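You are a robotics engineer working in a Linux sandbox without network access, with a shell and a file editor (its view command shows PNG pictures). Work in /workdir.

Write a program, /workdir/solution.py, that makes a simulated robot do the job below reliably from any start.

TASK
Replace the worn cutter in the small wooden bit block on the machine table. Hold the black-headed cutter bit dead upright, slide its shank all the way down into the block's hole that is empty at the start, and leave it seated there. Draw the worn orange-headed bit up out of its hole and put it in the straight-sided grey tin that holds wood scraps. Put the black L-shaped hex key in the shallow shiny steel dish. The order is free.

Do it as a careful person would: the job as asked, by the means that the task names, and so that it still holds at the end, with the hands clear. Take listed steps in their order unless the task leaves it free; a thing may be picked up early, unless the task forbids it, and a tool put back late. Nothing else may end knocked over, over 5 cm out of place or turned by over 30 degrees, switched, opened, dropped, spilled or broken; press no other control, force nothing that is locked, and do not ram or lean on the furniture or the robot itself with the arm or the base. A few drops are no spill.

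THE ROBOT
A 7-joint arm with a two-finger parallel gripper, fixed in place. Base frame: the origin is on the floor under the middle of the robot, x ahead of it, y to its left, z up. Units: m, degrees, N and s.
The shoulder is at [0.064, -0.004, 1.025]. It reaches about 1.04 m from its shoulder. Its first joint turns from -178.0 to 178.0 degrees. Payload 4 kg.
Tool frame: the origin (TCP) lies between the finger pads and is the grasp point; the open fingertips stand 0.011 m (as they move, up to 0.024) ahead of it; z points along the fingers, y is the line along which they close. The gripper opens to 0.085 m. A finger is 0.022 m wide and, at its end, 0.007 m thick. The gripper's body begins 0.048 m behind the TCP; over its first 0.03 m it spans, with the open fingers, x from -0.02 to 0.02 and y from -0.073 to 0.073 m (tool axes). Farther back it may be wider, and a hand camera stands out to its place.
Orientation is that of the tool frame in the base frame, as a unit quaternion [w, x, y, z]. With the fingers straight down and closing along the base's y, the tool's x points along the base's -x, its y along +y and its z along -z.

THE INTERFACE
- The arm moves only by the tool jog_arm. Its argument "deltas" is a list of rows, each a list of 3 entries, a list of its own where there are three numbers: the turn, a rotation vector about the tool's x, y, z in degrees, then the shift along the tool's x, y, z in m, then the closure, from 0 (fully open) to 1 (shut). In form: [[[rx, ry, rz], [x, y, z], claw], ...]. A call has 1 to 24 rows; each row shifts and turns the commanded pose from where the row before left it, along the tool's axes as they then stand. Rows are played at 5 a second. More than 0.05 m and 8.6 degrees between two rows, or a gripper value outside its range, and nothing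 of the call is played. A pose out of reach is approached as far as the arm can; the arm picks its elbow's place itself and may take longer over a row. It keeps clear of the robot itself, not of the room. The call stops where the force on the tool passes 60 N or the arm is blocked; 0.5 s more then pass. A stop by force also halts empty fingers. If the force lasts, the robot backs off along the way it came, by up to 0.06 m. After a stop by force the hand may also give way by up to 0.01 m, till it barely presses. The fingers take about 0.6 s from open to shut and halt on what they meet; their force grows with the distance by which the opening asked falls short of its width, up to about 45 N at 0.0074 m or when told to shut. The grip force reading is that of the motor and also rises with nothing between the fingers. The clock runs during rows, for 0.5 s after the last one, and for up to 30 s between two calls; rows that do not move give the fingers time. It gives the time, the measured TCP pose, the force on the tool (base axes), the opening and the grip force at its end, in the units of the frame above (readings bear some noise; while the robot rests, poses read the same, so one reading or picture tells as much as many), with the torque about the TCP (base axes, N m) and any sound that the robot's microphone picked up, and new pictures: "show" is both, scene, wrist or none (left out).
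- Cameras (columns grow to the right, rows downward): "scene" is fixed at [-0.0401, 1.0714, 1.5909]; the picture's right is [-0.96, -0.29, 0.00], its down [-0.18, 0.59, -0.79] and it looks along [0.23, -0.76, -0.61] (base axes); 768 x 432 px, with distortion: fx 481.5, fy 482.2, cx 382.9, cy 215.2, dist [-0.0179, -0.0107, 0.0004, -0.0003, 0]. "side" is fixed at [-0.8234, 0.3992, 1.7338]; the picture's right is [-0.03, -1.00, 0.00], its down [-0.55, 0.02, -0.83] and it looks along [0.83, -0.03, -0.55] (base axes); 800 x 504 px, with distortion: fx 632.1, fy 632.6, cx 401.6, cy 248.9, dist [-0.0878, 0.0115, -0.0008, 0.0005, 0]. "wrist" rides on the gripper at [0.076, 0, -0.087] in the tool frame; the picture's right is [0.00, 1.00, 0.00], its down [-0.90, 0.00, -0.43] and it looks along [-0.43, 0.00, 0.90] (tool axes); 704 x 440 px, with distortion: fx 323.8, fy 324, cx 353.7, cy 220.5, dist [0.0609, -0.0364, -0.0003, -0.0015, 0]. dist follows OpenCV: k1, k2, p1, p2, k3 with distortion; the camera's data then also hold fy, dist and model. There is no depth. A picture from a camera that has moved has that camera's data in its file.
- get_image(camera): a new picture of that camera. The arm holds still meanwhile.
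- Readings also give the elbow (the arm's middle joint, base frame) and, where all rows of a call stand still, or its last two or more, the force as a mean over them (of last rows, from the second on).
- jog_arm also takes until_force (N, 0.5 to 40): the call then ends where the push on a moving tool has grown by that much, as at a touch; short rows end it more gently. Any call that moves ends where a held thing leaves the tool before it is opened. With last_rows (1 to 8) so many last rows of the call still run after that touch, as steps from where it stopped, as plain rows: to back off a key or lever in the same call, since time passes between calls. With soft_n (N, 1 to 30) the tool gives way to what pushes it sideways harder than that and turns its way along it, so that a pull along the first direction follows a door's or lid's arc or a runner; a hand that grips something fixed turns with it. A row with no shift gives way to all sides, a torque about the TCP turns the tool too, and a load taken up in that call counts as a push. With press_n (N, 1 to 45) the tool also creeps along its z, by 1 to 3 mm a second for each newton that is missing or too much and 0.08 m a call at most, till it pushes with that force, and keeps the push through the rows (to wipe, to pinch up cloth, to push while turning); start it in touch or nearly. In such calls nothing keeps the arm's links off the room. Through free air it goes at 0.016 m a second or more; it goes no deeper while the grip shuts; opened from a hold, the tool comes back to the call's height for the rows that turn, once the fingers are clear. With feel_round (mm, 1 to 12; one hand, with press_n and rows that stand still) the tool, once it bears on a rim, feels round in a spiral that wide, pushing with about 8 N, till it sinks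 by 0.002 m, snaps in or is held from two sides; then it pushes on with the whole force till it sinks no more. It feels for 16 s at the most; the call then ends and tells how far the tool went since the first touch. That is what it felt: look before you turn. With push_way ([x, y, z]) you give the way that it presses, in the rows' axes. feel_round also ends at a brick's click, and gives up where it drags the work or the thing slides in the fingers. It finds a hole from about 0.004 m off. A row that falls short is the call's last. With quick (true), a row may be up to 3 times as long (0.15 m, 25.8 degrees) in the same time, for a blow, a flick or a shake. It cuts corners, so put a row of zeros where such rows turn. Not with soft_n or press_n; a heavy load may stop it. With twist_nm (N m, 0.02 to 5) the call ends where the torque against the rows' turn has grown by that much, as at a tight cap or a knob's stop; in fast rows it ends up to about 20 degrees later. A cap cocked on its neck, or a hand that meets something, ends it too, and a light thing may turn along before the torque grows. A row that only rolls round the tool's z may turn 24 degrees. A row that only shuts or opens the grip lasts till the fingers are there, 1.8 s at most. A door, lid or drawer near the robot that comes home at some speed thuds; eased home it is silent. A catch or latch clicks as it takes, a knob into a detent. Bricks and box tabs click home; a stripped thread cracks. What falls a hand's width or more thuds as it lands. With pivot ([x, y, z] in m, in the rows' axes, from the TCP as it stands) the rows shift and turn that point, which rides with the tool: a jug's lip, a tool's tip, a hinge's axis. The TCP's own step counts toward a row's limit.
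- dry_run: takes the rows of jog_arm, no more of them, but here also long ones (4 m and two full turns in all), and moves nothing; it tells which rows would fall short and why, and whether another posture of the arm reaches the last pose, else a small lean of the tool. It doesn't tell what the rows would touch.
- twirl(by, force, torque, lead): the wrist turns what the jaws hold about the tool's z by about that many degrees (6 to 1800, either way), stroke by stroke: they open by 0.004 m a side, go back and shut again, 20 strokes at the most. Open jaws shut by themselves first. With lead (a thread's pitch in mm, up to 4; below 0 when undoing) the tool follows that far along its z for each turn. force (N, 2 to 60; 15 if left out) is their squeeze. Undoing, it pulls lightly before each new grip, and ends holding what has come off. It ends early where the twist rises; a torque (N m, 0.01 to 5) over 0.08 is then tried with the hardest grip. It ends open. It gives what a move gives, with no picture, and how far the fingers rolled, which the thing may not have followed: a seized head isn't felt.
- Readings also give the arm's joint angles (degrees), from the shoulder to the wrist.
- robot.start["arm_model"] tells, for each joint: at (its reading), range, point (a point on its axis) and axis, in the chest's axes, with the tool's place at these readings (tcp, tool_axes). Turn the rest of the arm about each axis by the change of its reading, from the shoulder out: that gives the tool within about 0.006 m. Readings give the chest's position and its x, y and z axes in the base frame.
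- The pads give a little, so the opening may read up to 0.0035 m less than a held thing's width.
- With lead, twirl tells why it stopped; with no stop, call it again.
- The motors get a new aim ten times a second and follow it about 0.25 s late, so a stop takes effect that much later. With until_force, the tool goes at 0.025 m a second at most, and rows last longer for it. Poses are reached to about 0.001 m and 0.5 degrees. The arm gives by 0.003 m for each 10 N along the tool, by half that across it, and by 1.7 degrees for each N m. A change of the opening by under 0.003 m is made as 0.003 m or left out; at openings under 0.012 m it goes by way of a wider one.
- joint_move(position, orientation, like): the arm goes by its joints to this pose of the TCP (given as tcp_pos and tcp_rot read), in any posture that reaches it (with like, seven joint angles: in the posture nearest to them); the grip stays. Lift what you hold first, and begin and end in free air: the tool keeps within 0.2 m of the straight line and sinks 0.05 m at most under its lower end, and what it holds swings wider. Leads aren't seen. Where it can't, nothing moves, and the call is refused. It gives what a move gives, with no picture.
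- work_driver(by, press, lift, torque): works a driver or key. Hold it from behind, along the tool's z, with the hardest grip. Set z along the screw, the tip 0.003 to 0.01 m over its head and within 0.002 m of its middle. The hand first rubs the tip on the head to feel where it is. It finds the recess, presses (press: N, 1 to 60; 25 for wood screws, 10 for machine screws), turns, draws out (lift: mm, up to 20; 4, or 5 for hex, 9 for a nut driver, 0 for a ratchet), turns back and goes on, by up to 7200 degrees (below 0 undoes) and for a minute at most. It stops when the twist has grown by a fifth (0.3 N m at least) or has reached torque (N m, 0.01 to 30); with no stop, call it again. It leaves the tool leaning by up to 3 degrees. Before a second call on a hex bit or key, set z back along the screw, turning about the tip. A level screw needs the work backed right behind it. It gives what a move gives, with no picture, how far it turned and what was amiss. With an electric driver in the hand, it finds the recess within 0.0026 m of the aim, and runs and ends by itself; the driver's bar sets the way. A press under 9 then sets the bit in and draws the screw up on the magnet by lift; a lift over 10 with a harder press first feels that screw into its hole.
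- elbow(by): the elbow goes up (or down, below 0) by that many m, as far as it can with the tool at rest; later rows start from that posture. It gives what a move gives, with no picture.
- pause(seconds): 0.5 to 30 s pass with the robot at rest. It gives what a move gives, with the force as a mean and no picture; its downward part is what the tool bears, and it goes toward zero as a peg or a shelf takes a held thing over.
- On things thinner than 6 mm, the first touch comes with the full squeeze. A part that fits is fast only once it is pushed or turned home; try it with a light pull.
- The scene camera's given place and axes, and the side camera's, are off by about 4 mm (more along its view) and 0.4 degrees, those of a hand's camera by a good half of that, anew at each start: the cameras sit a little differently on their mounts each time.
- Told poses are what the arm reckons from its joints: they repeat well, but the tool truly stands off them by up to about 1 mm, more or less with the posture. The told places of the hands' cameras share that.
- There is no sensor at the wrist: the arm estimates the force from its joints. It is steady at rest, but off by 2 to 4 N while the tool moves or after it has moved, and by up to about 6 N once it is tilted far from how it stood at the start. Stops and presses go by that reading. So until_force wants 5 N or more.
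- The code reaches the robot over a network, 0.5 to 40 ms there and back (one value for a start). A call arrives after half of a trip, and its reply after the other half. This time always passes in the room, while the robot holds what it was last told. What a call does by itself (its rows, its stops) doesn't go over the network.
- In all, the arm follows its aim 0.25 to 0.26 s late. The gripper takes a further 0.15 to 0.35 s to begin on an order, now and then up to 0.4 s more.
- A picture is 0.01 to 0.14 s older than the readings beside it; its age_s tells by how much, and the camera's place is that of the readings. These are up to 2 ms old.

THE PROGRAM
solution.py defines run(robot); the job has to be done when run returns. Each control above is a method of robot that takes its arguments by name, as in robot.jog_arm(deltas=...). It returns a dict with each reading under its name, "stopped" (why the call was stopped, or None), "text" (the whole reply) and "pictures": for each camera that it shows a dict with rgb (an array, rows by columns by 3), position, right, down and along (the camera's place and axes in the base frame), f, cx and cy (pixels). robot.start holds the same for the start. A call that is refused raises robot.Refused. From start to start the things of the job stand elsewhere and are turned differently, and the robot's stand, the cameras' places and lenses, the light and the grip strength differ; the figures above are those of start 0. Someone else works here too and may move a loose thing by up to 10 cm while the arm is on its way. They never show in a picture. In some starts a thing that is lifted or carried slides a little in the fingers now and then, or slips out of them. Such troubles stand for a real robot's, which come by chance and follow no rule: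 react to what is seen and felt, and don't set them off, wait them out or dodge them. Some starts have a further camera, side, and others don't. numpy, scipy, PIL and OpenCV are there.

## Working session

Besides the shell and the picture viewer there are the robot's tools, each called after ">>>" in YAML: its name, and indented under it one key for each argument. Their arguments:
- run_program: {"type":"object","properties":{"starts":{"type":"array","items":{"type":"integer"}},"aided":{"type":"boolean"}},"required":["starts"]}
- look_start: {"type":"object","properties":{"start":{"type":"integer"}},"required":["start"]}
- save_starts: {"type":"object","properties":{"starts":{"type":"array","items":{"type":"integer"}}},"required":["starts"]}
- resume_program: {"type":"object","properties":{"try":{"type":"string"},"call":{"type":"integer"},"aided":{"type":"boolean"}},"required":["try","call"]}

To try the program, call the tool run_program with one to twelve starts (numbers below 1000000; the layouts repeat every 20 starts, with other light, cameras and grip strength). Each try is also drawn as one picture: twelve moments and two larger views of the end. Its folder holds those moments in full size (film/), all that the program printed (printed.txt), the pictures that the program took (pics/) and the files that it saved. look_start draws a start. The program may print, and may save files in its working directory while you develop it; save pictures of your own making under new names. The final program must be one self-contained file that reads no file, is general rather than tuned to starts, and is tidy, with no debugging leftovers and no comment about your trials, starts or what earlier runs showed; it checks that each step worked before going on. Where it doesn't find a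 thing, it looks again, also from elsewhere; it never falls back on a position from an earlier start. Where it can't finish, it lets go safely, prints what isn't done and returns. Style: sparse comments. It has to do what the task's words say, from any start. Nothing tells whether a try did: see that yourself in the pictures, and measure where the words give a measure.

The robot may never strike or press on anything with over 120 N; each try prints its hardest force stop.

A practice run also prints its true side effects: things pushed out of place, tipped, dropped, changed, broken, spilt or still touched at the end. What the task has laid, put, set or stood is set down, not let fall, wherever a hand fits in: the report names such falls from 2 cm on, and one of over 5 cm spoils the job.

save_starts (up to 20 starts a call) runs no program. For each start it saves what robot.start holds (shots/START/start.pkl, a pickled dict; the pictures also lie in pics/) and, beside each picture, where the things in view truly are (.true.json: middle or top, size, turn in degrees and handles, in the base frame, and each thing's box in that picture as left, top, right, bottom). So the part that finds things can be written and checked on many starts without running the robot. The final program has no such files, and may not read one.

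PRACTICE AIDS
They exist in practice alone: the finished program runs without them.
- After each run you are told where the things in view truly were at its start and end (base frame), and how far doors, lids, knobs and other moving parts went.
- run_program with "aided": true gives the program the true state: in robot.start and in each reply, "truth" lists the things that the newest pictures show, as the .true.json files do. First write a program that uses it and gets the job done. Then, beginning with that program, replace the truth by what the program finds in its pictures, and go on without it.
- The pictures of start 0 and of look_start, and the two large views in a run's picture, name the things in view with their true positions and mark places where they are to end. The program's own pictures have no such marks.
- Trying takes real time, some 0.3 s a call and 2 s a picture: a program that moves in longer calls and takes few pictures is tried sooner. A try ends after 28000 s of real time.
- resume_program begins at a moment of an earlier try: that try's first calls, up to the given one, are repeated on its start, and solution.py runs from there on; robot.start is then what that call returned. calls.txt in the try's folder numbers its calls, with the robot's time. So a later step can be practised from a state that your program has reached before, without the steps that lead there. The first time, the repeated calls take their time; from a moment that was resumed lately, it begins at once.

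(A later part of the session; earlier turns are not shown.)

```bash
cd /workdir/dev && cat build.sh && wc -l vision.py arm.py job.py && cat vision.py
```

```text
#!/bin/bash
cd /workdir/dev
if [ "$1" = final ]; then cat vision.py arm.py job.py > ../solution.py; else cat vision.py arm.py job.py hooks.py hooks2.py $2 > ../solution.py; fi
cat vision.py arm.py job.py > full.py; python3 -c "import full"
  718 vision.py
  133 arm.py
  585 job.py
 1436 total
"""Replace the worn cutter in the bit block and put the hex key away."""
from contextlib import suppress
from copy import copy
from dataclasses import astuple, dataclass, field, replace
from itertools import product

import cv2
import numpy as np
from scipy.spatial.transform import Rotation

UP = np.array([0.0, 0.0, 1.0])
SHOULDER = np.array([0.06, 0.0, 1.025])
UPPER_ARM, FOREARM, HAND, SPAN = 0.421, 0.314, 0.31, 0.085
CAMERA = np.array([0.076, 0.0, -0.087])
HOVER = 1.08
STEEP = 40.0  # beyond this lean the hand can only lie across the arm's plane
TABLE = 0.900
HEAD_R, HEAD_HALF, SHANK_R, REACH = 0.0163, 0.0032, 0.0049, 0.0485  # REACH: head's middle to tip
CROWN = 0.0056  # head's middle to the cutters' top
CUTTER = np.array([(0.0, -0.0021), (0.0174, -0.0021), (0.0165, 0.0042), (0.0126, 0.0106), (0.0, 0.0029)])
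BLOCK_L, BLOCK_W, BLOCK_H = 0.150, 0.060, 0.032
HOLE_AT, HOLE_W, HOLE_DEPTH = 0.040, 0.012, 0.026
TIN_R, TIN_H, DISH_R, DISH_H, FLOOR = 0.053, 0.070, 0.069, 0.036, 0.004
DISH_FLOOR_R, SCRAP_TOP = 0.054, 0.016
KEY_LONG, KEY_SHORT, KEY_R = 0.092, 0.033, 0.0028
SLANT_BIAS = 0.0008  # seen aslant, hole and tip appear this much farther apart than they are
LYING = 76.0  # tilt of a bit that rests on its head's rim and its tip
BLACK, ORANGE, KEY, BLOCK, TIN, DISH = "black bit", "orange bit", "hex key", "bit block", "tin", "dish"
FINE = (0.002, 0.0015, 0.001, 0.0008, 0.0008)  # how far a fit looks for edges, round by round
OUTWARD_RISE = {BLACK: np.array([1, 1, 1]) / 3, ORANGE: np.array([-1.0, 1.0, 0.0])}


# ---------------------------------------------------------------- geometry

def wrap(angle):
    return (angle + 180.0) % 360.0 - 180.0


def norm(v):
    return np.linalg.norm(v, axis=-1)


def unit(v):
    return v / (norm(v)[..., None] + 1e-12)


def apart(a, b):
    """Level distance."""
    return norm((a - b)[..., :2])


def at(p, z):
    return np.array([p[0], p[1], z])


def flat(angle):
    a = np.radians(angle)
    return np.stack([np.cos(a), np.sin(a), 0 * a], -1)


def bearing(v):
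    return float(np.degrees(np.arctan2(v[1], v[0])))


def pointing(heading, tilt):
    """Direction that is tilted from straight down toward a heading."""
    return flat(heading) * np.sin(np.radians(tilt)) - UP * np.cos(np.radians(tilt))


def attitude(yaw, lean=0.0, roll=0.0):
    """Tool axes: the camera's side faces yaw, the fingers lean toward it and roll to its left."""
    return Rotation.from_euler("ZXY", [yaw, roll, -lean], degrees=True).as_matrix() * [1, -1, -1]


def angles_of(axes):
    yaw, roll, pitch = Rotation.from_matrix(axes * [1, -1, -1]).as_euler("ZXY", degrees=True)
    return np.array([yaw, -pitch, roll])


def tip_reach(width):
    """How far the fingertips stand ahead of the TCP."""
    return np.sqrt(0.057 ** 2 - (width / 2 - 0.006) ** 2) - 0.033


def hand_slabs(width):
    """One half of the gripper as convex pieces, each a set of corners in tool axes."""
    w, tip = width / 2, tip_reach(width)
    pieces = [(0.0115, [(w, tip), (w + 0.008, tip), (w, tip - 0.039), (w + 0.008, tip - 0.039)]),
              (0.0140, [(w + 0.006, tip - 0.019), (w + 0.014, tip - 0.019),
                        (w + 0.001, tip - 0.048), (w + 0.025, tip - 0.040)]),
              (0.0200, [(w + 0.001, tip - 0.043), (w + 0.028, tip - 0.035),
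                        (0.006, -0.062), (0.062 + w / 4, -0.066)])]
    return [np.array([(s * x, y, z) for y, z in yz for s in (-1, 1)]) for x, yz in pieces]


def hand_points(width):
    """Points in and on the gripper, its camera and the wrist, in tool axes."""
    steps = [(1 - t, t) for t in np.linspace(0, 1, 5)]
    mix = np.array([np.einsum("i,j,k->ijk", *shares).ravel() for shares in product(steps, repeat=3)])
    fingers = [mix @ slab * [1, side, 1] for slab in hand_slabs(width) for side in (1, -1)]
    ring = flat(np.arange(0.0, 360.0, 15.0))
    body = [np.interp(back, [0.11, 0.14, 0.22, 0.26], [0.039, 0.052, 0.052, 0.068]) * ring - back * UP
            for back in np.arange(0.065, 0.38, 0.015)]
    camera = list(product((0.055, 0.075, 0.095), (-0.025, 0, 0.025), (-0.08, -0.11)))
    return np.vstack(fingers + body + [camera])


# ---------------------------------------------------------------- pictures

class View:
    """A picture of the hand camera, read at points of the room."""

    def __init__(self, picture, tcp, axes, width, error=np.zeros(3)):
        self.picture, self.tcp, self.tool, self.width = picture, tcp, axes, width
        self.eye = np.asarray(picture["position"], float) - axes @ error
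        self.axes = np.array([picture[k] for k in ("right", "down", "along")], float)
        self.f = np.array([picture["f"], picture.get("fy", picture["f"])])
        self.centre = np.array([picture["cx"], picture["cy"]])
        self.dist = np.asarray(picture.get("dist", np.zeros(5)), float)
        self.rgb = cv2.GaussianBlur(picture["rgb"].astype(np.float32), (0, 0), 0.7)
        self.log = np.log(self.rgb + 10)
        self.free = np.ones(self.rgb.shape[:2], np.float32)
        self.free = self.without(*(tcp + (slab * [1, side, 1]) @ axes.T
                                   for slab in hand_slabs(width) for side in (1, -1))).free
        usual = self.log[self.free > 0]
        self.level = float(np.median(usual.mean(1)))
        self.log -= np.median(usual - usual.mean(1, keepdims=True), axis=0)

    def without(self, *bodies):
        """This view, less what these convex bodies hide."""
        free, view = np.ones_like(self.free), copy(self)
        for points in bodies:
            cv2.fillConvexPoly(free, cv2.convexHull(self.pixels(points, limit=False).astype(np.int32)), 0)
        view.free = self.free * cv2.erode(free, np.ones((9, 9)), borderType=cv2.BORDER_CONSTANT, borderValue=0)
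        return view

    def pixels(self, points, limit=True):
        q = (points - self.eye) @ self.axes.T
        x, y = (q[..., i] / np.maximum(q[..., 2], 1e-3) for i in (0, 1))
        r2 = x * x + y * y
        k1, k2, p1, p2, k3 = self.dist
        r = np.minimum(r2, 2.0)
        radial = 1 + r * (k1 + r * (k2 + r * k3))
        uv = np.stack([x * radial + 2 * p1 * x * y + p2 * (r + 2 * x * x),
                       y * radial + 2 * p2 * x * y + p1 * (r + 2 * y * y)], -1) * self.f + self.centre
        return np.where(r2[..., None] < 2.0, uv, -99.0) if limit else uv

    def read(self, image, points):
        uv = self.pixels(points).astype(np.float32).reshape(-1, 2)
        count = len(uv)
        uv = np.pad(uv, ((0, -count % 1024), (0, 0))).reshape(-1, 1024, 2)
        values = cv2.remap(image, uv, None, cv2.INTER_LINEAR)
        return values.reshape(-1, *image.shape[2:])[:count].reshape(points.shape[:-1] + image.shape[2:])

    def sees(self, points):
        return self.read(self.free, points) > 0.99

    def grain(self, point):
        """Size of a pixel at this point."""
        return float(norm(point - self.eye) / self.f[0])

    def along_ray(self, point, z):
        return self.eye + (point - self.eye) * (z - self.eye[2]) / (point[2] - self.eye[2])


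@dataclass
class Outline:
    points: np.ndarray
    tangents: np.ndarray
    outward: np.ndarray
    weight: np.ndarray  # 0 where hidden
    rise: np.ndarray  # colour change expected on the way out, zero where it may go either way

    def normals(self, view):
        n = unit(np.cross(self.points - view.eye, self.tangents))
        return n * np.where((n * self.outward).sum(-1) < 0, -1, 1)[:, None]


def outline(*parts):
    """Joins (points, tangents, outward, weight, rise) parts, each broadcast over its points."""
    def column(i, shape):
        return np.concatenate([np.broadcast_to(p[i], (len(p[0]),) + shape) for p in parts]).astype(float)
    return Outline(column(0, (3,)), column(1, (3,)), column(2, (3,)), column(3, ()), column(4, (3,)))


def support(view, o, shifts=np.zeros((1, 3))):
    """For each shift of an outline: how much of it the picture bears out, and how much is in sight."""
    keep = o.weight > 0
    p = o.points[keep] + shifts[:, None]
    weight = view.sees(p) * o.weight[keep] if keep.any() else np.zeros((len(shifts), 0))
    if not weight.any():
        return np.zeros((2, len(shifts)))
    gap = max(1.3 * view.grain(o.points[0]), 0.0012)
    n, t, rise = gap * o.normals(view)[keep], gap * o.tangents[keep], o.rise[keep]
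    across = view.read(view.log, p + n) - view.read(view.log, p - n)
    along = view.read(view.log, p + t) - view.read(view.log, p - t)
    value = np.where(rise.any(-1), np.tanh((across * rise).sum(-1) / 0.25),
                     np.tanh((norm(across) - 1.5 * norm(along)) / 0.2))
    return np.array([(value * weight).sum(1), weight.sum(1)])


def match(views, shape, shifts=np.zeros((1, 3))):
    """How well the pictures show an outline (-1 to 1), for each shift of it."""
    outlines = [shape(view) for view in views]
    total, seen = sum(support(view, o, shifts) for view, o in zip(views, outlines))
    whole = max(o.weight.sum() for o in outlines)
    return total / np.maximum(seen + 0.1 * whole, max(0.8 * whole, 1e-6))


def fit(views, shape, guess, spread, spans=(0.003, 0.002, 0.0012, 0.0012)):
    """Moves shape(parameters, view) onto the nearest edges; spread says how far each may be off."""
    guess, spread = np.array(guess, float), np.array(spread, float)
    x = guess.copy()
    for span in spans:
        rows, misses = [np.diag(1 / spread)], [(guess - x) / spread]
        for view in views:
            o = shape(x, view)
            n, grain = o.normals(view), view.grain(o.points[0])
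            count = int(max(span / grain, 2) * 2) + 1
            ticks = np.arange(-count - 1, count + 2) * grain / 2
            line = o.points[:, None] + ticks[:, None] * n[:, None]
            colour = sum(view.read(view.rgb, line + k * grain * o.tangents[:, None]) for k in (-1, 0, 1)) / 3
            slope = (colour[:, 2:] - colour[:, :-2]) / (colour.mean(1, keepdims=True) + 15)
            strength = np.where(o.rise.any(-1)[:, None], (slope * o.rise[:, None]).sum(-1), norm(slope) / 1.7)
            inner = strength[:, 1:-1]
            peaks = (inner >= strength[:, :-2]) & (inner > strength[:, 2:]) & (inner > 0.015)
            rank = peaks * np.sqrt(np.abs(inner)) * np.exp(-0.5 * (ticks[2:-2] / ticks[-1]) ** 2)
            i, k = np.arange(len(n)), rank.argmax(1) + 1
            a, b, c = strength[i, k - 1], strength[i, k], strength[i, k + 1]
            miss = ticks[k + 1] + grain / 4 * (a - c) / np.minimum(a - 2 * b + c, -1e-6)
            weight = o.weight * peaks.any(1) * view.sees(o.points) * np.clip(b / 0.05, 0, 1)
            miss = np.where(weight > 0, miss, 0)
            weight = np.sqrt(weight / (1 + (miss / max(span / 2.5, grain / 2)) ** 2)) / grain
            moves = [((shape(x + d, view).points - o.points) * n).sum(-1) / d.sum()
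                     for d in np.diag(spread * 1e-3)]
            rows.append(np.column_stack(moves) * weight[:, None])
            misses.append(miss * weight)
        x += np.linalg.lstsq(np.vstack(rows), np.concatenate(misses), rcond=None)[0]
    return x


def finger_outline(view, shift):
    """The edges of the two finger pads against the room."""
    inner, tip, parts = view.width / 2, tip_reach(view.width), []
    corners = np.array([(0.011, inner + 0.007, tip - 0.012), (0.011, inner + 0.007, tip), (0.011, inner, tip),
                        (-0.011, inner, tip), (-0.011, inner, tip - 0.03)])
    for side in (1, -1):
        points = view.tcp + (corners * [1, side, 1] + shift) @ view.tool.T
            line = np.linspace(a, b, 10)[1:-1]
            parts.append((line, unit(b - a), line - (points[0] + points[-1] + points[2]) / 3, 1.0, np.ones(3) / 3))
    return outline(*parts)


def camera_error(views):
    """How far the fingers appear from where they are, in tool axes: the camera sits that far the other way."""
    views = [copy(view) for view in views]
    for view in views:
        view.free = np.ones_like(view.free)
    shifts = np.array(list(product(np.arange(-0.009, 0.0091, 0.001), repeat=3)))
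    scores = sum(match([view], lambda v: finger_outline(v, 0), shifts @ view.tool.T) for view in views)
    error = fit(views, lambda x, v: finger_outline(v, x), shifts[scores.argmax()], [0.002] * 3, FINE[2:])
    return error if match(views, lambda v: finger_outline(v, error))[0] > 0.5 else np.zeros(3)


def grid(middle, half, step, z):
    ticks = np.arange(-round(half / step), round(half / step) + 1) * step
    x, y = np.meshgrid(middle[0] + ticks, middle[1] + ticks)
    return np.dstack([x, y, np.full_like(x, z)])


def offsets(half, step=0.001):
    return grid((0, 0), half, step, 0).reshape(-1, 3)


def from_above(views, points, measure):
    """Mean over the views of measure(colours on this level grid, view), and how many saw each point."""
    total, count = 0.0, 0.0
    for view in views:
        seen = view.sees(points)
        colours = np.where(seen[..., None], view.read(view.log, points), np.float32(view.level))
        seen = cv2.erode(seen.astype(np.float32), np.ones((3, 3)))
        total, count = total + measure(colours, view) * seen, count + seen
    return (total / (count + 0.3)).astype(np.float32), count


def peaks(score, radius, count, least):
    top = cv2.dilate(score, np.ones((2 * radius + 1, 2 * radius + 1)))
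    found = np.argwhere((score >= top) & (score > least))
    return [tuple(i) for i in sorted(found, key=lambda i: -score[tuple(i)])[:count]]


def disc(size):
    return cv2.getStructuringElement(cv2.MORPH_ELLIPSE, (int(size) | 1, int(size) | 1))


def darkness(colours, size, view):
    """How much darker than bright surroundings each spot of up to this size is (0 to 1)."""
    grey = colours.mean(2)
    around = cv2.morphologyEx(grey, cv2.MORPH_CLOSE, disc(size))
    return np.clip((around - grey) / 0.5, 0, 1) * np.clip((around - view.level + 0.8) / 0.3, 0, 1)


def woodiness(colours, view=None):
    return np.clip((colours[..., 0] - colours[..., 2] - 0.2) / 0.25, 0, 1)


def orangeness(colours, view=None):
    return np.clip((colours[..., 0] - colours[..., 1] - 0.35) / 0.12, 0, 1)


# ---------------------------------------------------------------- things

@dataclass
class Bit:
    head: np.ndarray
    axis: np.ndarray  # from the head to the tip
    score: float = 0.0
    edge: np.ndarray = None  # along the cutters, where that is known

    @property
    def place(self):
        return self.head

    @property
    def tip(self):
        return self.head + REACH * self.axis

    @property
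    def tilt(self):
        return float(np.degrees(np.arccos(np.clip(-self.axis[2], -1, 1))))

    def body(self):
        side = flat(bearing(self.axis) + 90)
< truncated lines 344-407 >
...(len(part[0]) for part in head))] = 0
        o.weight[o.points[:, 2] < floor] = 0
        return o if self.edge is None else outline(astuple(o), astuple(self.face()))


@dataclass
class Block:
    place: np.ndarray  # middle of its top
    yaw: float  # toward the hole that was empty at the start
    score: float = 0.0

    def hole(self, end):
        return self.place + end * HOLE_AT * flat(self.yaw)

    def covers(self, points, margin=0.0):
        d = points - self.place
        return ((np.abs(d @ flat(self.yaw)) < BLOCK_L / 2 + margin)
                & (np.abs(d @ flat(self.yaw + 90)) < BLOCK_W / 2 + margin))

    def height(self, points, margin):
        return self.covers(points, margin) * (TABLE + BLOCK_H)

    def shape(self, view, holes=(), edges=1.0):
        def frame(middle, length, width, count, weight, rise):
            parts = []
            for turn in (0, 90, 180, 270):
                out, along = flat(self.yaw + turn), flat(self.yaw + turn + 90)
                far, long = (width, length) if turn % 180 else (length, width)
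                points = middle + out * far / 2 + np.outer(np.linspace(-0.38, 0.38, count) * long, along)
                facing = edges and (view.eye - points[0]) @ out > 0 and length > HOLE_W
                parts.append((points, along, out, weight * (0.2 if facing else 1),
                              np.ones(3) / -3 if facing else rise))
            return parts
        parts = frame(self.place, BLOCK_L, BLOCK_W, 14, edges, np.array([-1.0, 0.0, 1.0]))
        for end in holes:
            parts += frame(self.hole(end), HOLE_W, HOLE_W, 7, 1.0, np.ones(3) / 3)
        return outline(*parts)


@dataclass
class Round:
    place: np.ndarray  # middle of its rim
    radius: float
    score: float = 0.0
    scraps: np.ndarray = field(default_factory=lambda: np.zeros((0, 3)))  # from its middle

    def height(self, points, margin):
        foot, rim = (TIN_R - 0.0021, TIN_H) if self.radius == TIN_R else (DISH_FLOOR_R, DISH_H)
        distance = apart(points, self.place)
        wall = np.interp(distance + margin, [foot, self.radius - 0.002], [FLOOR, rim])
        return (distance < self.radius + margin) * (TABLE + wall)

    def shape(self, view):
        out = flat(np.arange(0.0, 360.0, 5.0))
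        return outline((self.place + self.radius * out, np.cross(UP, out), out, 1.0, 0))


@dataclass
class Key:
    corner: np.ndarray
    yaw: float  # along the long arm
    hand: int  # side of the short arm
    score: float = 0.0

    def point(self, along, across):
        return (self.corner + np.multiply.outer(along, flat(self.yaw))
                + np.multiply.outer(across, flat(self.yaw + 90 * self.hand)))

    @property
    def place(self):
        return self.point(KEY_LONG / 2, KEY_SHORT / 2)

    def body(self):
        long, short = np.linspace(0.004, KEY_LONG, 16), np.linspace(0.004, KEY_SHORT, 6)
        return np.vstack([self.point(long, 0 * long), self.point(0 * short, short)]) - KEY_R * UP

    def height(self, points, margin):
        return (apart(points[:, None], self.body()).min(1) < KEY_R + margin) * (self.corner[2] + KEY_R)

    def shape(self, view):
        parts, rise = [], np.ones(3) / 3
        for length, count, along, out in ((KEY_LONG, 16, flat(self.yaw), flat(self.yaw + 90)),
                                          (KEY_SHORT, 6, flat(self.yaw + 90 * self.hand), flat(self.yaw))):
            line = self.corner + np.outer(np.linspace(0.011, length - 0.002, count), along)
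            parts += [(line + s * KEY_R * out, along, s * out, 1.0, rise) for s in (-1, 1)]
            parts.append((self.corner + length * along + np.outer([-0.001, 0.001], out), out, along, 2.0, rise))
        return outline(*parts)


def best(found, least):
    return max((t for t in found if t.score > least), key=lambda t: t.score, default=None)


def turned(bit, rotation):
    matrix = Rotation.from_rotvec(rotation).as_matrix()
    return replace(bit, axis=matrix @ bit.axis, edge=None if bit.edge is None else matrix @ bit.edge)


def fit_block(views, block, holes=()):
    x = fit(views, lambda x, v: Block(x[:3], x[3]).shape(v, holes), [*block.place, block.yaw],
            [0.02, 0.02, 0.003, 10], (0.010, 0.007, 0.004, 0.002, 0.0012, 0.0012)[2 * bool(holes):])
    block = Block(x[:3], x[3])
    block.score = match(views, block.shape)[0]
    return block


def fit_hole(view, block):
    """The middle of the hole for the new bit, or None where the picture doesn't show it."""
    x = fit([view], lambda x, v: Block(at(x, block.place[2]), block.yaw).shape(v, (1,), 0), block.place[:2],
            [0.001, 0.001], (0.0015, 0.001, 0.001))
    block = Block(at(x, block.place[2]), block.yaw)
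    return block.hole(1) if match([view], lambda v: block.shape(v, (1,), 0))[0] > 0.4 else None


def find_block(views, middle, half):
    step = 0.004
    points = grid(middle, half, step, TABLE + BLOCK_H)
    wood, _ = from_above(views, points, woodiness)
    window, yaws, scores = grid((0, 0), 0.1, step, 0), np.arange(0.0, 180.0, 5.0), []
    for yaw in yaws:
        inside, near, around = (Block(np.zeros(3), yaw).covers(window, m) for m in (0, 0.004, 0.02))
        kernel = inside / inside.sum() - (around & ~near) / (around & ~near).sum()
        scores.append(cv2.filter2D(wood, -1, kernel.astype(np.float32), borderType=cv2.BORDER_CONSTANT))
    scores, found = np.array(scores), []
    for i in peaks(scores.max(0), 15, 3, 0.2):
        block = fit_block(views, Block(points[i], yaws[scores[:, i[0], i[1]].argmax()]))
        block.score = min(block.score, 1.5 * scores[:, i[0], i[1]].max())
        found.append(block)
    return best(found, 0.35)


def find_round(views, middle, half, radius, height):
    step = 0.002
    points = grid(middle, half + radius, step, TABLE + height)

    def grain_direction(colours, view):
        gx, gy = (cv2.Sobel(colours, -1, *d, scale=0.125) for d in ((1, 0), (0, 1)))
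        xx, yy, xy = (cv2.GaussianBlur(v.mean(2), (0, 0), 0.8) for v in (gx * gx, gy * gy, gx * gy))
        return np.array([xx - yy, 2 * xy]) / (xx + yy + 0.02 ** 2)

    directions, _ = from_above(views, points, grain_direction)
    window = grid((0, 0), radius + 0.004, step, 0)
    ring = np.exp(-0.5 * ((norm(window) - radius) / 0.0012) ** 2)
    angle = 2 * np.arctan2(window[..., 1], window[..., 0])
    score = sum(cv2.filter2D(f, -1, (k * ring / ring.sum()).astype(np.float32), borderType=cv2.BORDER_CONSTANT)
                for f, k in zip(directions, (np.cos(angle), np.sin(angle))))
    found = []
    for i in peaks(score, 15, 4, 0.15):
        x = fit(views, lambda x, v: Round(x, radius).shape(v), points[i], [0.005, 0.005, 0.002])
        thing = Round(x, radius)
        thing.score = (score[i] + match(views, thing.shape)[0]) / 2
        found.append(thing)
    return best(found, 0.25)


def fit_key(views, key):
    x = fit(views, lambda x, v: Key(x[:3], x[3], key.hand).shape(v), [*key.corner, key.yaw],
            [0.005, 0.005, 0.001, 5])
    key = Key(x[:3], x[3], key.hand)
    key.score = match(views, key.shape)[0]
    return key


def find_key(views, middle, half, floor=TABLE):
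    step, pad = 0.002, 55
    points = grid(middle, half + 0.05, step, floor + KEY_R)
    thin, _ = from_above(views, points, lambda colours, view: darkness(colours, 0.014 / step, view))
    corners = np.argwhere(cv2.dilate(thin, disc(3)) > 0.4)
    if not len(corners):
        return None
    padded = np.pad(thin, pad)
    long, short = np.linspace(0.006, KEY_LONG - 0.003, 14), np.linspace(0.006, KEY_SHORT - 0.003, 6)
    arms = [(long, 0 * long), (0 * short, short), (long, 0 * long - 0.008), (long[1:], 0 * long[1:] + 0.008),
            (np.array([KEY_LONG + 0.006, 0, -0.008, 0]), np.array([0, KEY_SHORT + 0.006, 0, -0.008]))]
    score, pose = np.zeros_like(thin), np.zeros(thin.shape + (2,))
    for hand in (-1, 1):
        for yaw in np.arange(0.0, 360.0, 3.0):
            means = []
            for along, across in arms:
                d = np.round(Key(np.zeros(3), yaw, hand).point(along, across) / step).astype(int) + pad
                means.append(padded[corners[:, :1] + d[:, 1], corners[:, 1:] + d[:, 0]].mean(1))
            value = 0.65 * means[0] + 0.35 * means[1] - 0.4 * sum(means[2:])
            better = value > score[tuple(corners.T)]
            score[tuple(corners[better].T)], pose[tuple(corners[better].T)] = value[better], (yaw, hand)
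    found = []
    for i in peaks(score, 10, 4, 0.2):
        key = fit_key(views, Key(points[i], *pose[i]))
        key.score = (score[i] + key.score) / 2
        found.append(key)
    return best(found, 0.4)


def fit_bit(views, kind, bit, spread, floor=0.0, **options):
    """spread: in x, y, z, then in degrees across and along the plane of the bit's tilt."""
    across = flat(bearing(bit.axis) + 90)
    turns = np.radians([np.cross(bit.axis, across), across, bit.axis])

    def made(x):
        return turned(replace(bit, head=x[:3]), x[3:] @ turns)

    result = made(fit(views, lambda x, v: made(x).shape(v, kind, floor), [*bit.head, 0, 0, 0], [*spread, 4], **options))
    result.score = match(views, lambda v: result.shape(v, kind, floor))[0]
    return result


def cutters(views, bit):
    """How well the face of an upright head shows its two bright cutters (0 to 1)."""
    face = grid((0, 0), 0.014, 0.001, 0)
    face = face[norm(face) < 0.0142]
    turns = np.arange(0.0, 180.0, 6.0)
    along, across = np.abs(flat(turns) @ face.T), np.abs(flat(turns + 90) @ face.T)
    patterns = np.clip((0.0018 + 0.22 * along - across) / 0.001, -1, 1)
    patterns = unit(patterns - patterns.mean(1, keepdims=True))
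    face = face + bit.head + CROWN * UP
    total, count = np.zeros(len(turns)), 0.02
    for view in views:
        if view.sees(face).all():
            blue = view.read(view.log, face)[:, 2]
            total += patterns @ blue / (np.sqrt(len(blue)) * (blue.std() + 0.02))
            count += 1
    return total.max() / count


def nearest(views, point, count=3):
    return sorted((v for v in views if v.sees(point[None])[0]), key=lambda v: v.grain(point))[:count]


def slide(views, kind, bit, shifts, floor=0.0):
    scores = match(views, lambda v: bit.shape(v, kind, floor), shifts)
    return Bit(bit.head + shifts[scores.argmax()], bit.axis, scores.max())


def fit_upright(views, kind, bit, leeway=(0.002, 0.002, 0.001)):
    """Fits a standing bit by its head alone, and scores it whatever lies behind it."""
    neck = bit.head[2] - 0.006
    bit = fit_bit(views, kind, bit, [*leeway, 0.3, 0.3], neck)
    bit.score = (match(views, lambda v: bit.shape(v, None, neck))[0] + cutters(views, bit)) / 2
    return bit


def upright_bits(views, middle, half, kind, floor_at):
    step = 0.002
    window = grid((0, 0), 0.014, step, 0)
    ring = ((norm(window) > 0.004) & (norm(window) < 0.0145)).astype(np.float32)
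    ring /= ring.sum()
    angle = 2 * np.arctan2(window[..., 1], window[..., 0]).astype(np.float32)

    def bow_tie(colours, view):
        grey = colours[..., 2]
        variance = cv2.filter2D(grey * grey, -1, ring) - cv2.filter2D(grey, -1, ring) ** 2
        waves = np.array([cv2.filter2D(grey, -1, ring * wave(angle)) for wave in (np.cos, np.sin)])
        tint = cv2.filter2D(orangeness(colours), -1, ring) > 0.15
        return waves / np.sqrt(np.abs(variance) + 0.005) * (tint == (kind == ORANGE))

    points = grid(middle, half, step, TABLE + 0.055)
    for i in peaks(np.hypot(*from_above(views, points, bow_tie)[0]), 2, 40 + int(100 * half), 0.15):
        near = nearest(views, points[i])
        if not near:
            continue
        bit = Bit(near[0].along_ray(points[i], floor_at(points[i])[0] + REACH + 0.005) - 0.005 * UP, -UP)
        if cutters(near, bit) > 0.4:
            yield fit_upright(near, kind, bit)


def resting_height(tilt):
    """How high the head's middle is over the surface that a bit touches."""
    sin, cos = np.sin(np.radians(tilt)), np.cos(np.radians(tilt))
    return max(REACH * cos + SHANK_R * sin, HEAD_R * sin + HEAD_HALF * abs(cos), CROWN)


def fallen_bits(views, middle, half, kind, rests_at):
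    step = 0.002

    def blob(colours, view):
        return orangeness(colours) if kind == ORANGE else darkness(colours, 0.05 / step, view)

    points = grid(middle, half, step, TABLE + 0.02)
    spots = from_above(views, points, blob)[0]
    spots = cv2.GaussianBlur(spots, (0, 0), 0.006 / step) - cv2.GaussianBlur(spots, (0, 0), 0.025 / step)
    for i in peaks(spots, 7, 12 + int(30 * half), 0.1):
        near = nearest(views, points[i])
        if not near:
            continue
        guesses = [Bit(near[0].along_ray(points[i], floor + resting_height(tilt)), pointing(heading, tilt))
                   for floor, tilt in rests_at(points[i])
                   for heading in np.linspace(0, 360, 1 + int(36 * np.sin(np.radians(tilt))), endpoint=False)]
        tried = [slide(near, kind, bit, offsets(0.008, step)) for bit in guesses]
        for propped in (False, True):
            for bit in sorted((b for b in tried if b.score > 0.2 and b.propped == propped), key=lambda b: -b.score)[:3]:
                bit = fit_bit(near, kind, bit, bit.leeway)
                bit.score -= 0.06 * bit.propped
                yield bit


def held_bit(view, kind, guess, axes):
    """The bit between the fingers, which may have slid or turned about the line that they close along."""
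    def evidence(bit, shifts=np.zeros((1, 3))):
        total, seen = support(view, bit.shape(view, kind), shifts)
        moved = norm(bit.head + shifts - guess.head) / 0.005
        return total - 0.25 * seen - moved ** 2 - (norm(bit.axis - guess.axis) / 0.3) ** 2

    ticks = np.arange(-0.012, 0.0121, 0.0015)
    shifts, tried = np.array(list(product(ticks, (-0.0015, 0, 0.0015), ticks))) @ axes.T, []
    if (view.eye - guess.head) @ guess.axis < 0:
        spun = (turned(replace(guess, edge=axes[:, 1]), np.radians(spin) * guess.axis) for spin in range(0, 180, 4))
        guess = max(spun, key=lambda bit: support(view, bit.face(), shifts)[0].max())
    for roll, turn in product((-2.5, 0, 2.5), range(-48, 49, 4)):
        bit = turned(guess, np.radians(turn * axes[:, 1] + roll * np.cross(guess.axis, axes[:, 1])))
        values = evidence(bit, shifts)
        tried.append(replace(bit, head=guess.head + shifts[values.argmax()], score=values.max()))
    fitted = [fit_bit([view], kind, bit, [0.002, 0.002, 0.002, 3, 3], spans=FINE)
              for bit in [guess] + sorted(tried, key=lambda bit: bit.score)[-5:]]
    return max((bit for bit in fitted if bit.score > 0.35), key=lambda bit: evidence(bit)[0], default=None)


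def face_shift(view, bit):
    """How far the cutters appear from where this pose has them."""
    head = fit([view], lambda x, v: replace(bit, head=x).face(), bit.head, [0.001] * 3, FINE)
    if match([view], replace(bit, head=head).face)[0] < 0.4:
        return np.inf
    return norm(np.cross(head - bit.head, unit(bit.head - view.eye)))
```

```bash
cd /workdir/dev && cat arm.py
```

```text
# ---------------------------------------------------------------- the arm

class Trouble(Exception):
    """A step went wrong and has to be begun again."""


def azimuth(place):
    return bearing(place - SHOULDER)


def posture(place, angles):
    """The arm's bearing and the bends of elbow and wrist for a pose, with the elbow straight up."""
    def corner(a, b, opposite):
        return np.degrees(np.arccos(np.clip((a * a + b * b - opposite ** 2) / (2 * a * b), -1, 1)))
    fingers = attitude(*angles)[:, 2]
    wrist = place - HAND * fingers - SHOULDER
    span = norm(wrist)
    forearm = pointing(bearing(wrist), np.degrees(np.arccos(-wrist[2] / span)) - corner(FOREARM, span, UPPER_ARM))
    return bearing(wrist), 180 - corner(UPPER_ARM, FOREARM, span), corner(1, 1, norm(forearm - fingers))


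def reachable(place, angles):
    side, elbow, wrist = posture(place, angles)
    twist = abs(wrap(angles[0] - azimuth(place)))
    if angles[1] > STEEP:
        return side < 90 and 50 < elbow < 135 and wrist < 108 and 40 < twist < 110
    return 20 < elbow < 141 and wrist < 111 and twist < 168


def ladder(place, angles):
    """The highest point within reach over a place, and the nearest one from which the hand can travel."""
    def last(points):
        return [place, *(p for p in points if reachable(p, angles))][-1]
    top = last(at(place, z) for z in np.linspace(place[2], max(place[2], HOVER), 16))
    return top, last(at(top - back * flat(azimuth(place)), max(top[2], HOVER)) for back in np.linspace(0.15, 0, 16))


class Arm:
    def __init__(self, robot):
        self.robot = robot
        self.note(robot.start)
        self.claw = float(np.clip(1 - self.width / SPAN, 0, 1))
        self.error = np.zeros(3)  # of the camera's place

    def note(self, reply):
        w, x, y, z = reply["tcp_rot"]
        turn = Rotation.from_quat([x, y, z, w])
        self.place, self.axes, self.rotation = np.array(reply["tcp_pos"]), turn.as_matrix(), turn.as_rotvec()
        self.angles, self.width = angles_of(self.axes), reply["width"]
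        self.twist = reply["joint angles"][6]

    def play(self, rows, **options):
        for i in range(0, len(rows), 24):
            try:
                reply = self.robot.jog_arm(deltas=rows[i:i + 24], **options)
            except self.robot.Refused as refusal:
                raise Trouble(f"a move was refused: {refusal}")
            self.note(reply)
            if reply["stopped"]:
                return reply["stopped"]
        return None

    def still(self):
        return [[0, 0, 0], [0, 0, 0], self.claw]

    def rows(self, place, angles, step, eased):
        turn = np.array(angles) - self.angles
        turn[0] = wrap(turn[0])
        twist = self.twist + turn[0] - wrap(azimuth(place) - azimuth(self.place))
        if abs(twist) > 180 and max(angles[1], self.angles[1]) <= STEEP:
            turn[0] -= 360 * np.sign(twist)
        speeds = np.ones(int(max(norm(place - self.place) / step, norm(turn) / 8)) + 1)
        if eased and len(speeds) > 1:
            speeds = np.convolve(speeds, [0.3, 0.4, 0.3])
        rows, axes = [], self.axes
        for share, done in zip(speeds / speeds.sum(), speeds.cumsum() / speeds.sum()):
            after = attitude(*(self.angles + done * turn))
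            rows.append([Rotation.from_matrix(axes.T @ after).as_rotvec(degrees=True).tolist(),
                         (share * (place - self.place) @ axes).tolist(), self.claw])
            axes = after
        return rows

    def go(self, place, angles=None, step=0.04, within=0.006):
        """Moves along a straight line, and corrects until the tool stands that near to its aim."""
        angles = self.angles if angles is None else angles
        for _ in range(4):
            stopped = self.play(self.rows(place, angles, step, True) + [self.still()])
            if stopped:
                raise Trouble(stopped)
            askew = Rotation.from_matrix(self.axes.T @ attitude(*angles)).magnitude()
            if norm(place - self.place) < within and askew < 0.03:
                return
        if norm(place - self.place) > 0.006 or askew > 0.05:
            raise Trouble("a pose is out of reach")

    def swing(self, place, angles):
        """Travels through free air by the joints, ending with the elbow straight up."""
        x, y, z, w = Rotation.from_matrix(attitude(*angles)).as_quat()
        like = [azimuth(place), 15.0, 0.0, 80.0, 0.0, 80.0, float(wrap(angles[0] - azimuth(place)))]
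        try:
            self.note(self.robot.joint_move(position=place.tolist(), orientation=[w, x, y, z], like=like))
        except self.robot.Refused:
            pass
        if norm(place - self.place) > 0.006:
            self.go(place, angles)

    def feel(self, place, step=0.002, force=6.0):
        """Moves gently toward a place; tells whether it touched something on the way."""
        stopped = self.play(self.rows(place, self.angles, step, False), until_force=force)
        if stopped and "force" not in stopped:
            raise Trouble(stopped)
        return bool(stopped)

    def rise(self, z, step=0.04):
        if self.place[2] < z - 0.002:
            self.go(at(self.place, z), step=step)

    def grip(self, opening):
        claw = float(np.clip(1 - opening / SPAN, 0, 1))
        if claw != self.claw:
            self.claw = claw
            self.play([self.still()])

    def holds(self):
        return self.claw == 1 and self.width > 0.002

    def look(self):
        """Stands still for a moment, so that picture and pose agree."""
        reply = self.robot.jog_arm(deltas=[self.still()] * 2, show="wrist")
        self.note(reply)
        return View(reply["pictures"]["wrist"], self.place, self.axes, self.width, self.error)
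```

```bash
cd /workdir/dev && sed -n 340,410p vision.py
```

```text
    def height(self, points, margin):
        posts = [(self.head, HEAD_R, 0.005 + 0.012 * np.sin(np.radians(self.tilt)))]
        posts += [(self.head + s * self.axis, SHANK_R, SHANK_R) for s in np.linspace(0.015, REACH, 6)]
        return np.max([(apart(points, p) < radius + margin) * (p[2] + up) for p, radius, up in posts], 0)

    @property
    def propped(self):
        return 10 < self.tilt < 170 and abs(self.tilt - LYING) > 5

    @property
    def leeway(self):
        """How far each part of a resting bit's pose may be from a first guess."""
        if self.propped:
            return [0.005, 0.005, 0.003, 10, 10]
        return [0.005, 0.005, 0.001, *((10, 1) if 10 < self.tilt < 170 else (0.3, 0.3))]

    def face(self, view=None):
        """The edges of the two cutters, bright against the head."""
        along = unit(self.edge - (self.edge @ self.axis) * self.axis)
        parts = []
        for side in (1, -1):
            corners = self.head - CROWN * self.axis + side * CUTTER @ [along, np.cross(along, self.axis)]
            for a, b, count in zip(corners, corners[1:], (10, 2, 2, 10)):
                line = np.linspace(a, b, count + 2)[1:-1]
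                parts.append((line, unit(b - a), line - corners.mean(0), 1.0, np.ones(3) / -3 * (count > 2)))
        return outline(*parts)

    def shape(self, view, kind, floor=0.0):
        a, to_eye = self.axis, view.eye - self.head
        height = to_eye @ a
        toward = unit(to_eye - height * a)
        side, apart = np.cross(a, toward), max(to_eye @ toward, 1e-6)

        def around(radius, station, angles):
            out = np.outer(np.cos(angles), toward) + np.outer(np.sin(angles), side)
            return self.head + np.reshape(station, (-1, 1)) * a + radius * out, out

        def rim(radius, station, end, count, rise):
            angles = (np.arange(count) + 0.5) * 2 * np.pi / count
            points, out = around(radius, station, angles)
            shown = (end * (height - station) > 0) != (np.cos(angles) > radius / apart)
            return points, np.cross(a, out), out + end * a, shown, rise

        def flanks(radius, stations, rise):
            angle = np.arccos(min(radius / apart, 1.0))
            points, out = around(radius, np.tile(stations, 2), np.repeat([angle, -angle], len(stations)))
            return points, a, out, np.clip(2 * (apart - radius) / norm(to_eye), 0, 1), rise

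        rise = OUTWARD_RISE.get(kind, 0)
        head = [rim(HEAD_R, -HEAD_HALF, -1, 36, rise), rim(HEAD_R, HEAD_HALF, 1, 36, rise),
                flanks(HEAD_R, [-0.0015, 0.0015], rise)]
        shank = [rim(SHANK_R, REACH, 1, 20, 0), flanks(SHANK_R, np.linspace(0.007, REACH - 0.001, 14), 0)]
        o = outline(*head, *shank)
        rays = view.eye - o.points
        for station in (-HEAD_HALF, HEAD_HALF):
            middle = self.head + station * a
            t = (middle - o.points) @ a / (rays @ a + 1e-9)
            behind = (t > 0) & (t < 1) & (norm(o.points + t[:, None] * rays - middle) < HEAD_R + 0.001)
            o.weight[behind & (np.arange(len(t)) >= sum(len(part[0]) for part in head))] = 0
        o.weight[o.points[:, 2] < floor] = 0
        return o if self.edge is None else outline(astuple(o), astuple(self.face()))


@dataclass
class Block:
    place: np.ndarray  # middle of its top
    yaw: float  # toward the hole that was empty at the start
    score: float = 0.0

    def hole(self, end):
        return self.place + end * HOLE_AT * flat(self.yaw)
```

```bash
cd /workdir/dev && sed -n 1,300p job.py
```

```text
# ---------------------------------------------------------------- grips

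@dataclass
class Grip:
    place: np.ndarray
    angles: tuple
    opening: float
    width: float
    cost: float = 0.0


def key_grips(key):
    grips = []
    for along, across in ((0.036, 0), (0.024, 0), (0.05, 0), (0.065, 0), (0.08, 0), (0, 0.022)):
        place = key.point(along, across) + (tip_reach(0.02) - KEY_R) * UP
        grips += [Grip(place, (key.yaw + 90 * bool(across) + turn, 0, 0), 0.02, 2 * KEY_R, 8 * abs(along - 0.036))
                  for turn in (0, 180)]
    return grips


def bit_grips(bit):
    yaws = range(0, 360, 10)
    if bit.tilt < 10:
        return [Grip(bit.head - 0.009 * pointing(yaw, lean), (yaw, lean, 0), 0.054, 2 * HEAD_R, 0.5 * rank)
                for rank, lean in enumerate((0, 7, 20)) for yaw in yaws]
    if bit.tilt > 170:
        return [Grip(bit.tip + 0.009 * UP, (yaw, 0, 0), 0.034, 2 * SHANK_R) for yaw in yaws]

    # Held by its rim with the camera away from the tip, a lying bit can be turned upright in the hand.
    heading, shank = bearing(bit.axis), bit.head + 0.03 * bit.axis
    grips = [Grip(bit.head + up * UP, (heading + turn, 0, 0), opening, 2 * HEAD_R, cost + narrow + 80 * (up - 0.009))
             for turn, cost in ((180, 0.0), (0, 1.0)) for opening, narrow in ((0.052, 0.0), (0.043, 0.15))
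             for up in (0.009, 0.0135, 0.018)]
    grips += [Grip(shank + 0.018 * UP, (heading + turn, 0, 0), 0.026, 2 * SHANK_R, 1.4) for turn in (0, 180)]
    return grips + [Grip(bit.head + 0.002 * bit.axis + 0.031 * UP, (heading + turn, 0, 0), 0.026, 0.008, 1.6)
                    for turn in (90, -90)]


def grips_for(thing):
    return key_grips(thing) if isinstance(thing, Key) else bit_grips(thing)


def righting(axis):
    """The lean and roll that make this axis of the tool point straight down."""
    return float(np.degrees(np.arctan2(-axis[0], axis[2]))), float(np.degrees(np.arcsin(axis[1])))


# ---------------------------------------------------------------- the job

class Job:
    def __init__(self, robot):
        self.arm = Arm(robot)
        self.things = {}
        self.doubts = []  # (name, place) where a close look didn't show that thing
        self.failed = []  # grips that didn't work
        self.load = None  # name of what the hand holds
        self.body = None  # its points, in tool axes
        self.bit = None  # a held bit's pose, in tool axes
        self.view = None

    # -------- finding

    def look(self):
        self.view = self.arm.look()
        if self.load:
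            return self.view.without(self.arm.place + self.body @ self.arm.axes.T)
        return self.view

    def floor_at(self, point):
        """The height on which a bit stands here, and the height up to which it is hidden."""
        block = self.things.get(BLOCK)
        if block and block.covers(point):
            in_hole = min(apart(point, block.hole(end)) for end in (1, -1)) < 0.014
            return TABLE + BLOCK_H - HOLE_DEPTH * in_hole, TABLE + BLOCK_H
        dish = self.things.get(DISH)
        return TABLE + FLOOR * bool(dish and apart(point, dish.place) < DISH_R), TABLE - 0.005

    def rests_at(self, point):
        """The surfaces and tilts in which a fallen bit may rest here."""
        rests = [(max(self.floor_at(point)), tilt) for tilt in (LYING, 180)]
        if any(self.things[name].height(point, 0.045) for name in (BLOCK, DISH, TIN) if name in self.things):
            rests += [(TABLE, tilt) for tilt in (18, 32, 46, 60, 95, 115, 135)]
        return rests

    def find_bit(self, kind, views, middle, half):
        found = []
        for search, support_at, least in ((upright_bits, self.floor_at, 0.48), (fallen_bits, self.rests_at, 0.45)):
            for bit in search(views, middle, half, kind, support_at):
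                bit.score -= 0.12 * sum(name == kind and apart(p, bit.head) < 0.015 for name, p in self.doubts)
                if bit.score > least:
                    found.append(bit)
            if best(found, 0.55):
                break
        return best(found, 0.0)

    def find(self, name, views, middle, half):
        if name == BLOCK:
            thing = find_block(views, middle, half + 0.06)
            if thing and not self.faces_its_way(thing, views):
                thing.yaw += 180
        elif name in (TIN, DISH):
            other = self.things.get(DISH if name == TIN else TIN)
            thing = find_round(views, middle, half, *((TIN_R, TIN_H) if name == TIN else (DISH_R, DISH_H)))
            if thing and other and apart(thing.place, other.place) < DISH_R:
                thing = None
        elif name == KEY:
            thing = find_key(views, middle, half)
            if thing and max(self.floor_at(thing.place)) > TABLE:
                thing = find_key(views, thing.place, 0.03, max(self.floor_at(thing.place))) or thing
        else:
            thing = self.find_bit(name, views, middle, half)
        if thing:
            self.things[name] = thing
        return thing

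    def faces_its_way(self, block, views):
        if BLOCK in self.things:
            return abs(wrap(block.yaw - self.things[BLOCK].yaw)) < 90

        def emptiness(end):
            head = grid(block.hole(end), 0.012, 0.002, block.place[2] + REACH - HOLE_DEPTH + HEAD_HALF)
            return match(views, lambda v: block.shape(v, (end,), 0))[0] - from_above(views, head, orangeness)[0].mean()
        return emptiness(1) > emptiness(-1)

    def survey(self, names, shift=0.0):
        """Looks over all that the arm can reach, along a near and a far arc."""
        near = [(0.42 + shift, 1.22, 12, a, a) for a in (-25, 0, 25, 48, 70)]
        far = [(0.50, 1.24 - shift, 34, a, 1.2 * a + 300 * shift) for a in (68, 42, 16, -10)]
        if azimuth(self.arm.place) > 30:
            near, far = near[::-1], far[::-1]
        views = []
        for radius, z, lean, side, yaw in near + far:
            try:
                self.travel(at(radius * flat(side), z), (yaw, lean, 0))
            except Trouble:
                continue
            views.append(self.look())
        if views and not self.things and not self.arm.error.any():
            self.arm.error = camera_error(views)
            views = [View(v.picture, v.tcp, v.tool, v.width, self.arm.error) for v in views]
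        return views and [name for name in names if self.find(name, views, (0.32, 0.2), 0.62)]

    def vantages(self, place):
        side = azimuth(place)
        for z, outward, aside in ((1.18, 0.02, 0), (1.2, 0.02, 0.08), (1.25, -0.04, 0), (1.2, 0.05, -0.08)):
            eye = at(SHOULDER, z) + (max(apart(place, SHOULDER), 0.32) + outward) * flat(side) + aside * flat(side + 90)
            poses = [(eye - attitude(side, lean) @ CAMERA, (side, lean, 0)) for lean in (12, 24, 36)]
            yield from [pose for pose in poses if reachable(*pose)][:1]

    def look_around(self, name):
        middle, views = self.things[name].place, []
        for pose in self.vantages(middle):
            with suppress(Trouble):
                self.travel(*pose)
            views = views[-1:] + [self.look()]
            thing = self.find(name, views, middle, 0.17)
            # A fallen bit has no clear mark: it has to show from two sides.
            if thing and (len(views) > 1 or name not in (BLACK, ORANGE) or thing.tilt < 10):
                return thing
        self.doubts.append((name, middle))
        return None

    def locate(self, name):
        """Finds a thing from close by, looking from elsewhere and then everywhere if it isn't there."""
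        for shift in (None, 0.0, 0.04):
            if name in self.things if shift is None else self.survey([name], shift):
                before, thing = self.things[name], self.look_around(name)
                if thing and name in (TIN, DISH, BLOCK) and apart(thing.place, before.place) > 0.03:
                    thing = self.look_around(name)
                if thing:
                    return thing
        raise Trouble(f"the {name} is nowhere to be seen")

    # -------- room

    def ground(self, points, margin, skip=None):
        heights = [thing.height(points, margin) for name, thing in self.things.items() if name not in (skip, self.load)]
        return np.max([np.zeros(len(points)), *heights], 0)

    def lowest(self, place, angles, points, margin, skip=None):
        """How low the TCP may be here before these points of the tool come near a thing."""
        spots = at(place, 0) + points @ attitude(*angles).T
        return (self.ground(spots, margin, skip) - spots[:, 2]).max()

    def crowding(self, place, angles, opening, skip=None):
        hand = hand_points(opening)
        for cost, margin in ((0.0, 0.025), (0.1, 0.012), (0.3, 0.006), (0.7, 0.002)):
            if self.lowest(place, angles, hand, margin, skip) < place[2] - 0.002:
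                return cost
        return 3.0

    def effort(self, place, angles):
        twist = wrap(angles[0] - azimuth(place))
        side, elbow, _ = posture(place, angles)
        bend = abs(elbow - 112) / 100 + max(side - 60, 0) / 100 if angles[1] > STEEP else abs(twist) / 1500
        return bend + abs(twist - self.arm.twist) / 2000

    def poses(self, anchor, target, lean, roll=0.0):
        """Poses within reach that bring this point of the tool to the target."""
        for yaw in range(0, 360, 5):
            angles = (yaw, lean, roll)
            place = target - attitude(*angles) @ anchor
            if reachable(place, angles) and reachable(place + 0.07 * UP, angles):
                yield place, angles

    # -------- moving

    def withdraw(self):
        arm = self.arm
        top, perch = ladder(arm.place, arm.angles)
        arm.rise(top[2])
        if arm.angles[1] > STEEP:
            arm.go(arm.place, (arm.angles[0], 0, 0))
            arm.rise(HOVER)
        elif perch[2] > arm.place[2] + 0.01:
            arm.go(perch)

    def travel(self, place, angles):
        self.withdraw()
        self.arm.swing(place, angles)

    def carry(self, place, angles):
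        """Takes the load there, no higher than the things on the way demand."""
        arm = self.arm
        way = np.linspace(arm.place, place, 20)
        level = (angles[0], 0, 0) if max(angles[1], arm.angles[1]) > STEEP else angles
        hang = max(-(self.body @ attitude(*a)[2]).min() for a in (arm.angles, level, angles))
        z = max(self.ground(way, 0.07).max() + 0.014, TABLE + 0.03) + hang
        arm.rise(z, step=0.015)
        if arm.angles[1] > STEEP:
            arm.go(arm.place, (arm.angles[0], 0, 0))
        arm.go(at(place, max(z, place[2])), level, step=0.03)
        if angles[1] > STEEP or z > place[2]:
            arm.go(place, angles)

    # -------- taking and leaving

    def choose(self, name, grips):
        def cost(i):
            g = grips[i]
            tried = sum(norm(g.place - f.place) < 0.008 and abs(wrap(g.angles[0] - f.angles[0])) < 35
                        for f in self.failed)
            return g.cost + self.effort(g.place, g.angles) + self.crowding(g.place, g.angles, g.opening, name) + tried
        options = [i for i, g in enumerate(grips)
                   if reachable(g.place, g.angles) and reachable(g.place + 0.05 * UP, g.angles)]
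        if not options or cost(min(options, key=cost)) > 5:
            raise Trouble(f"the hand can't get at the {name}")
        return min(options, key=cost)

    def confirm(self, name, thing):
        """The thing's pose in a new picture, if it still lies there."""
        view = self.look()
        if name == KEY:
            shift = offsets(0.005)[match([view], thing.shape, offsets(0.005)).argmax()]
            now = fit_key([view], Key(thing.corner + shift, thing.yaw, thing.hand))
        elif thing.tilt < 10:
            now = fit_upright([view], name, slide([view], None, thing, offsets(0.005), thing.head[2] - 0.006))
        else:
            now = fit_bit([view], name, slide([view], name, thing, offsets(0.005)), thing.leeway)
        if now.score < 0.4:
            self.doubts.append((name, thing.place))
            raise Trouble(f"the {name} isn't where it was")
        self.things[name] = now
        return now

    def pick(self, name):
        arm = self.arm
        thing = self.locate(name)
        grips = grips_for(thing)
        choice = self.choose(name, grips)
        grip = grips[choice]
        above = max(self.lowest(grip.place, grip.angles, hand_points(w), 0.015) + 0.012 for w in (SPAN, grip.opening))
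        above = at(grip.place, max(above, grip.place[2] + 0.035))
        top, perch = ladder(above, grip.angles)
        arm.grip(SPAN)
        self.travel(perch, grip.angles)
        if apart(top, perch) > 0.005:
            arm.go(top, grip.angles)
        arm.go(above, grip.angles)

        thing = self.confirm(name, thing)
        grip = grips_for(thing)[choice]
        self.failed.append(grip)
        arm.grip(grip.opening)
        arm.go(at(grip.place, above[2]), grip.angles, within=0.001)
        if arm.feel(grip.place + 0.008 * UP, step=0.004) or name != KEY and arm.feel(grip.place):
            raise Trouble(f"the fingers met something above the {name}")
        if name == KEY:
            arm.feel(grip.place - 0.005 * UP)
            if arm.place[2] > grip.place[2] + 0.004:
                raise Trouble("the fingers didn't get down beside the hex key")
            arm.play([[[0, 0, 0], [0, 0, 0.001], arm.claw]])
        arm.grip(0)
        if not (arm.holds() and abs(arm.width - grip.width) < 0.004):
            arm.grip(grip.opening)
            raise Trouble(f"the fingers missed the {name}")
        self.failed.pop()
        self.load, self.body = name, (thing.body() - arm.place) @ arm.axes
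```

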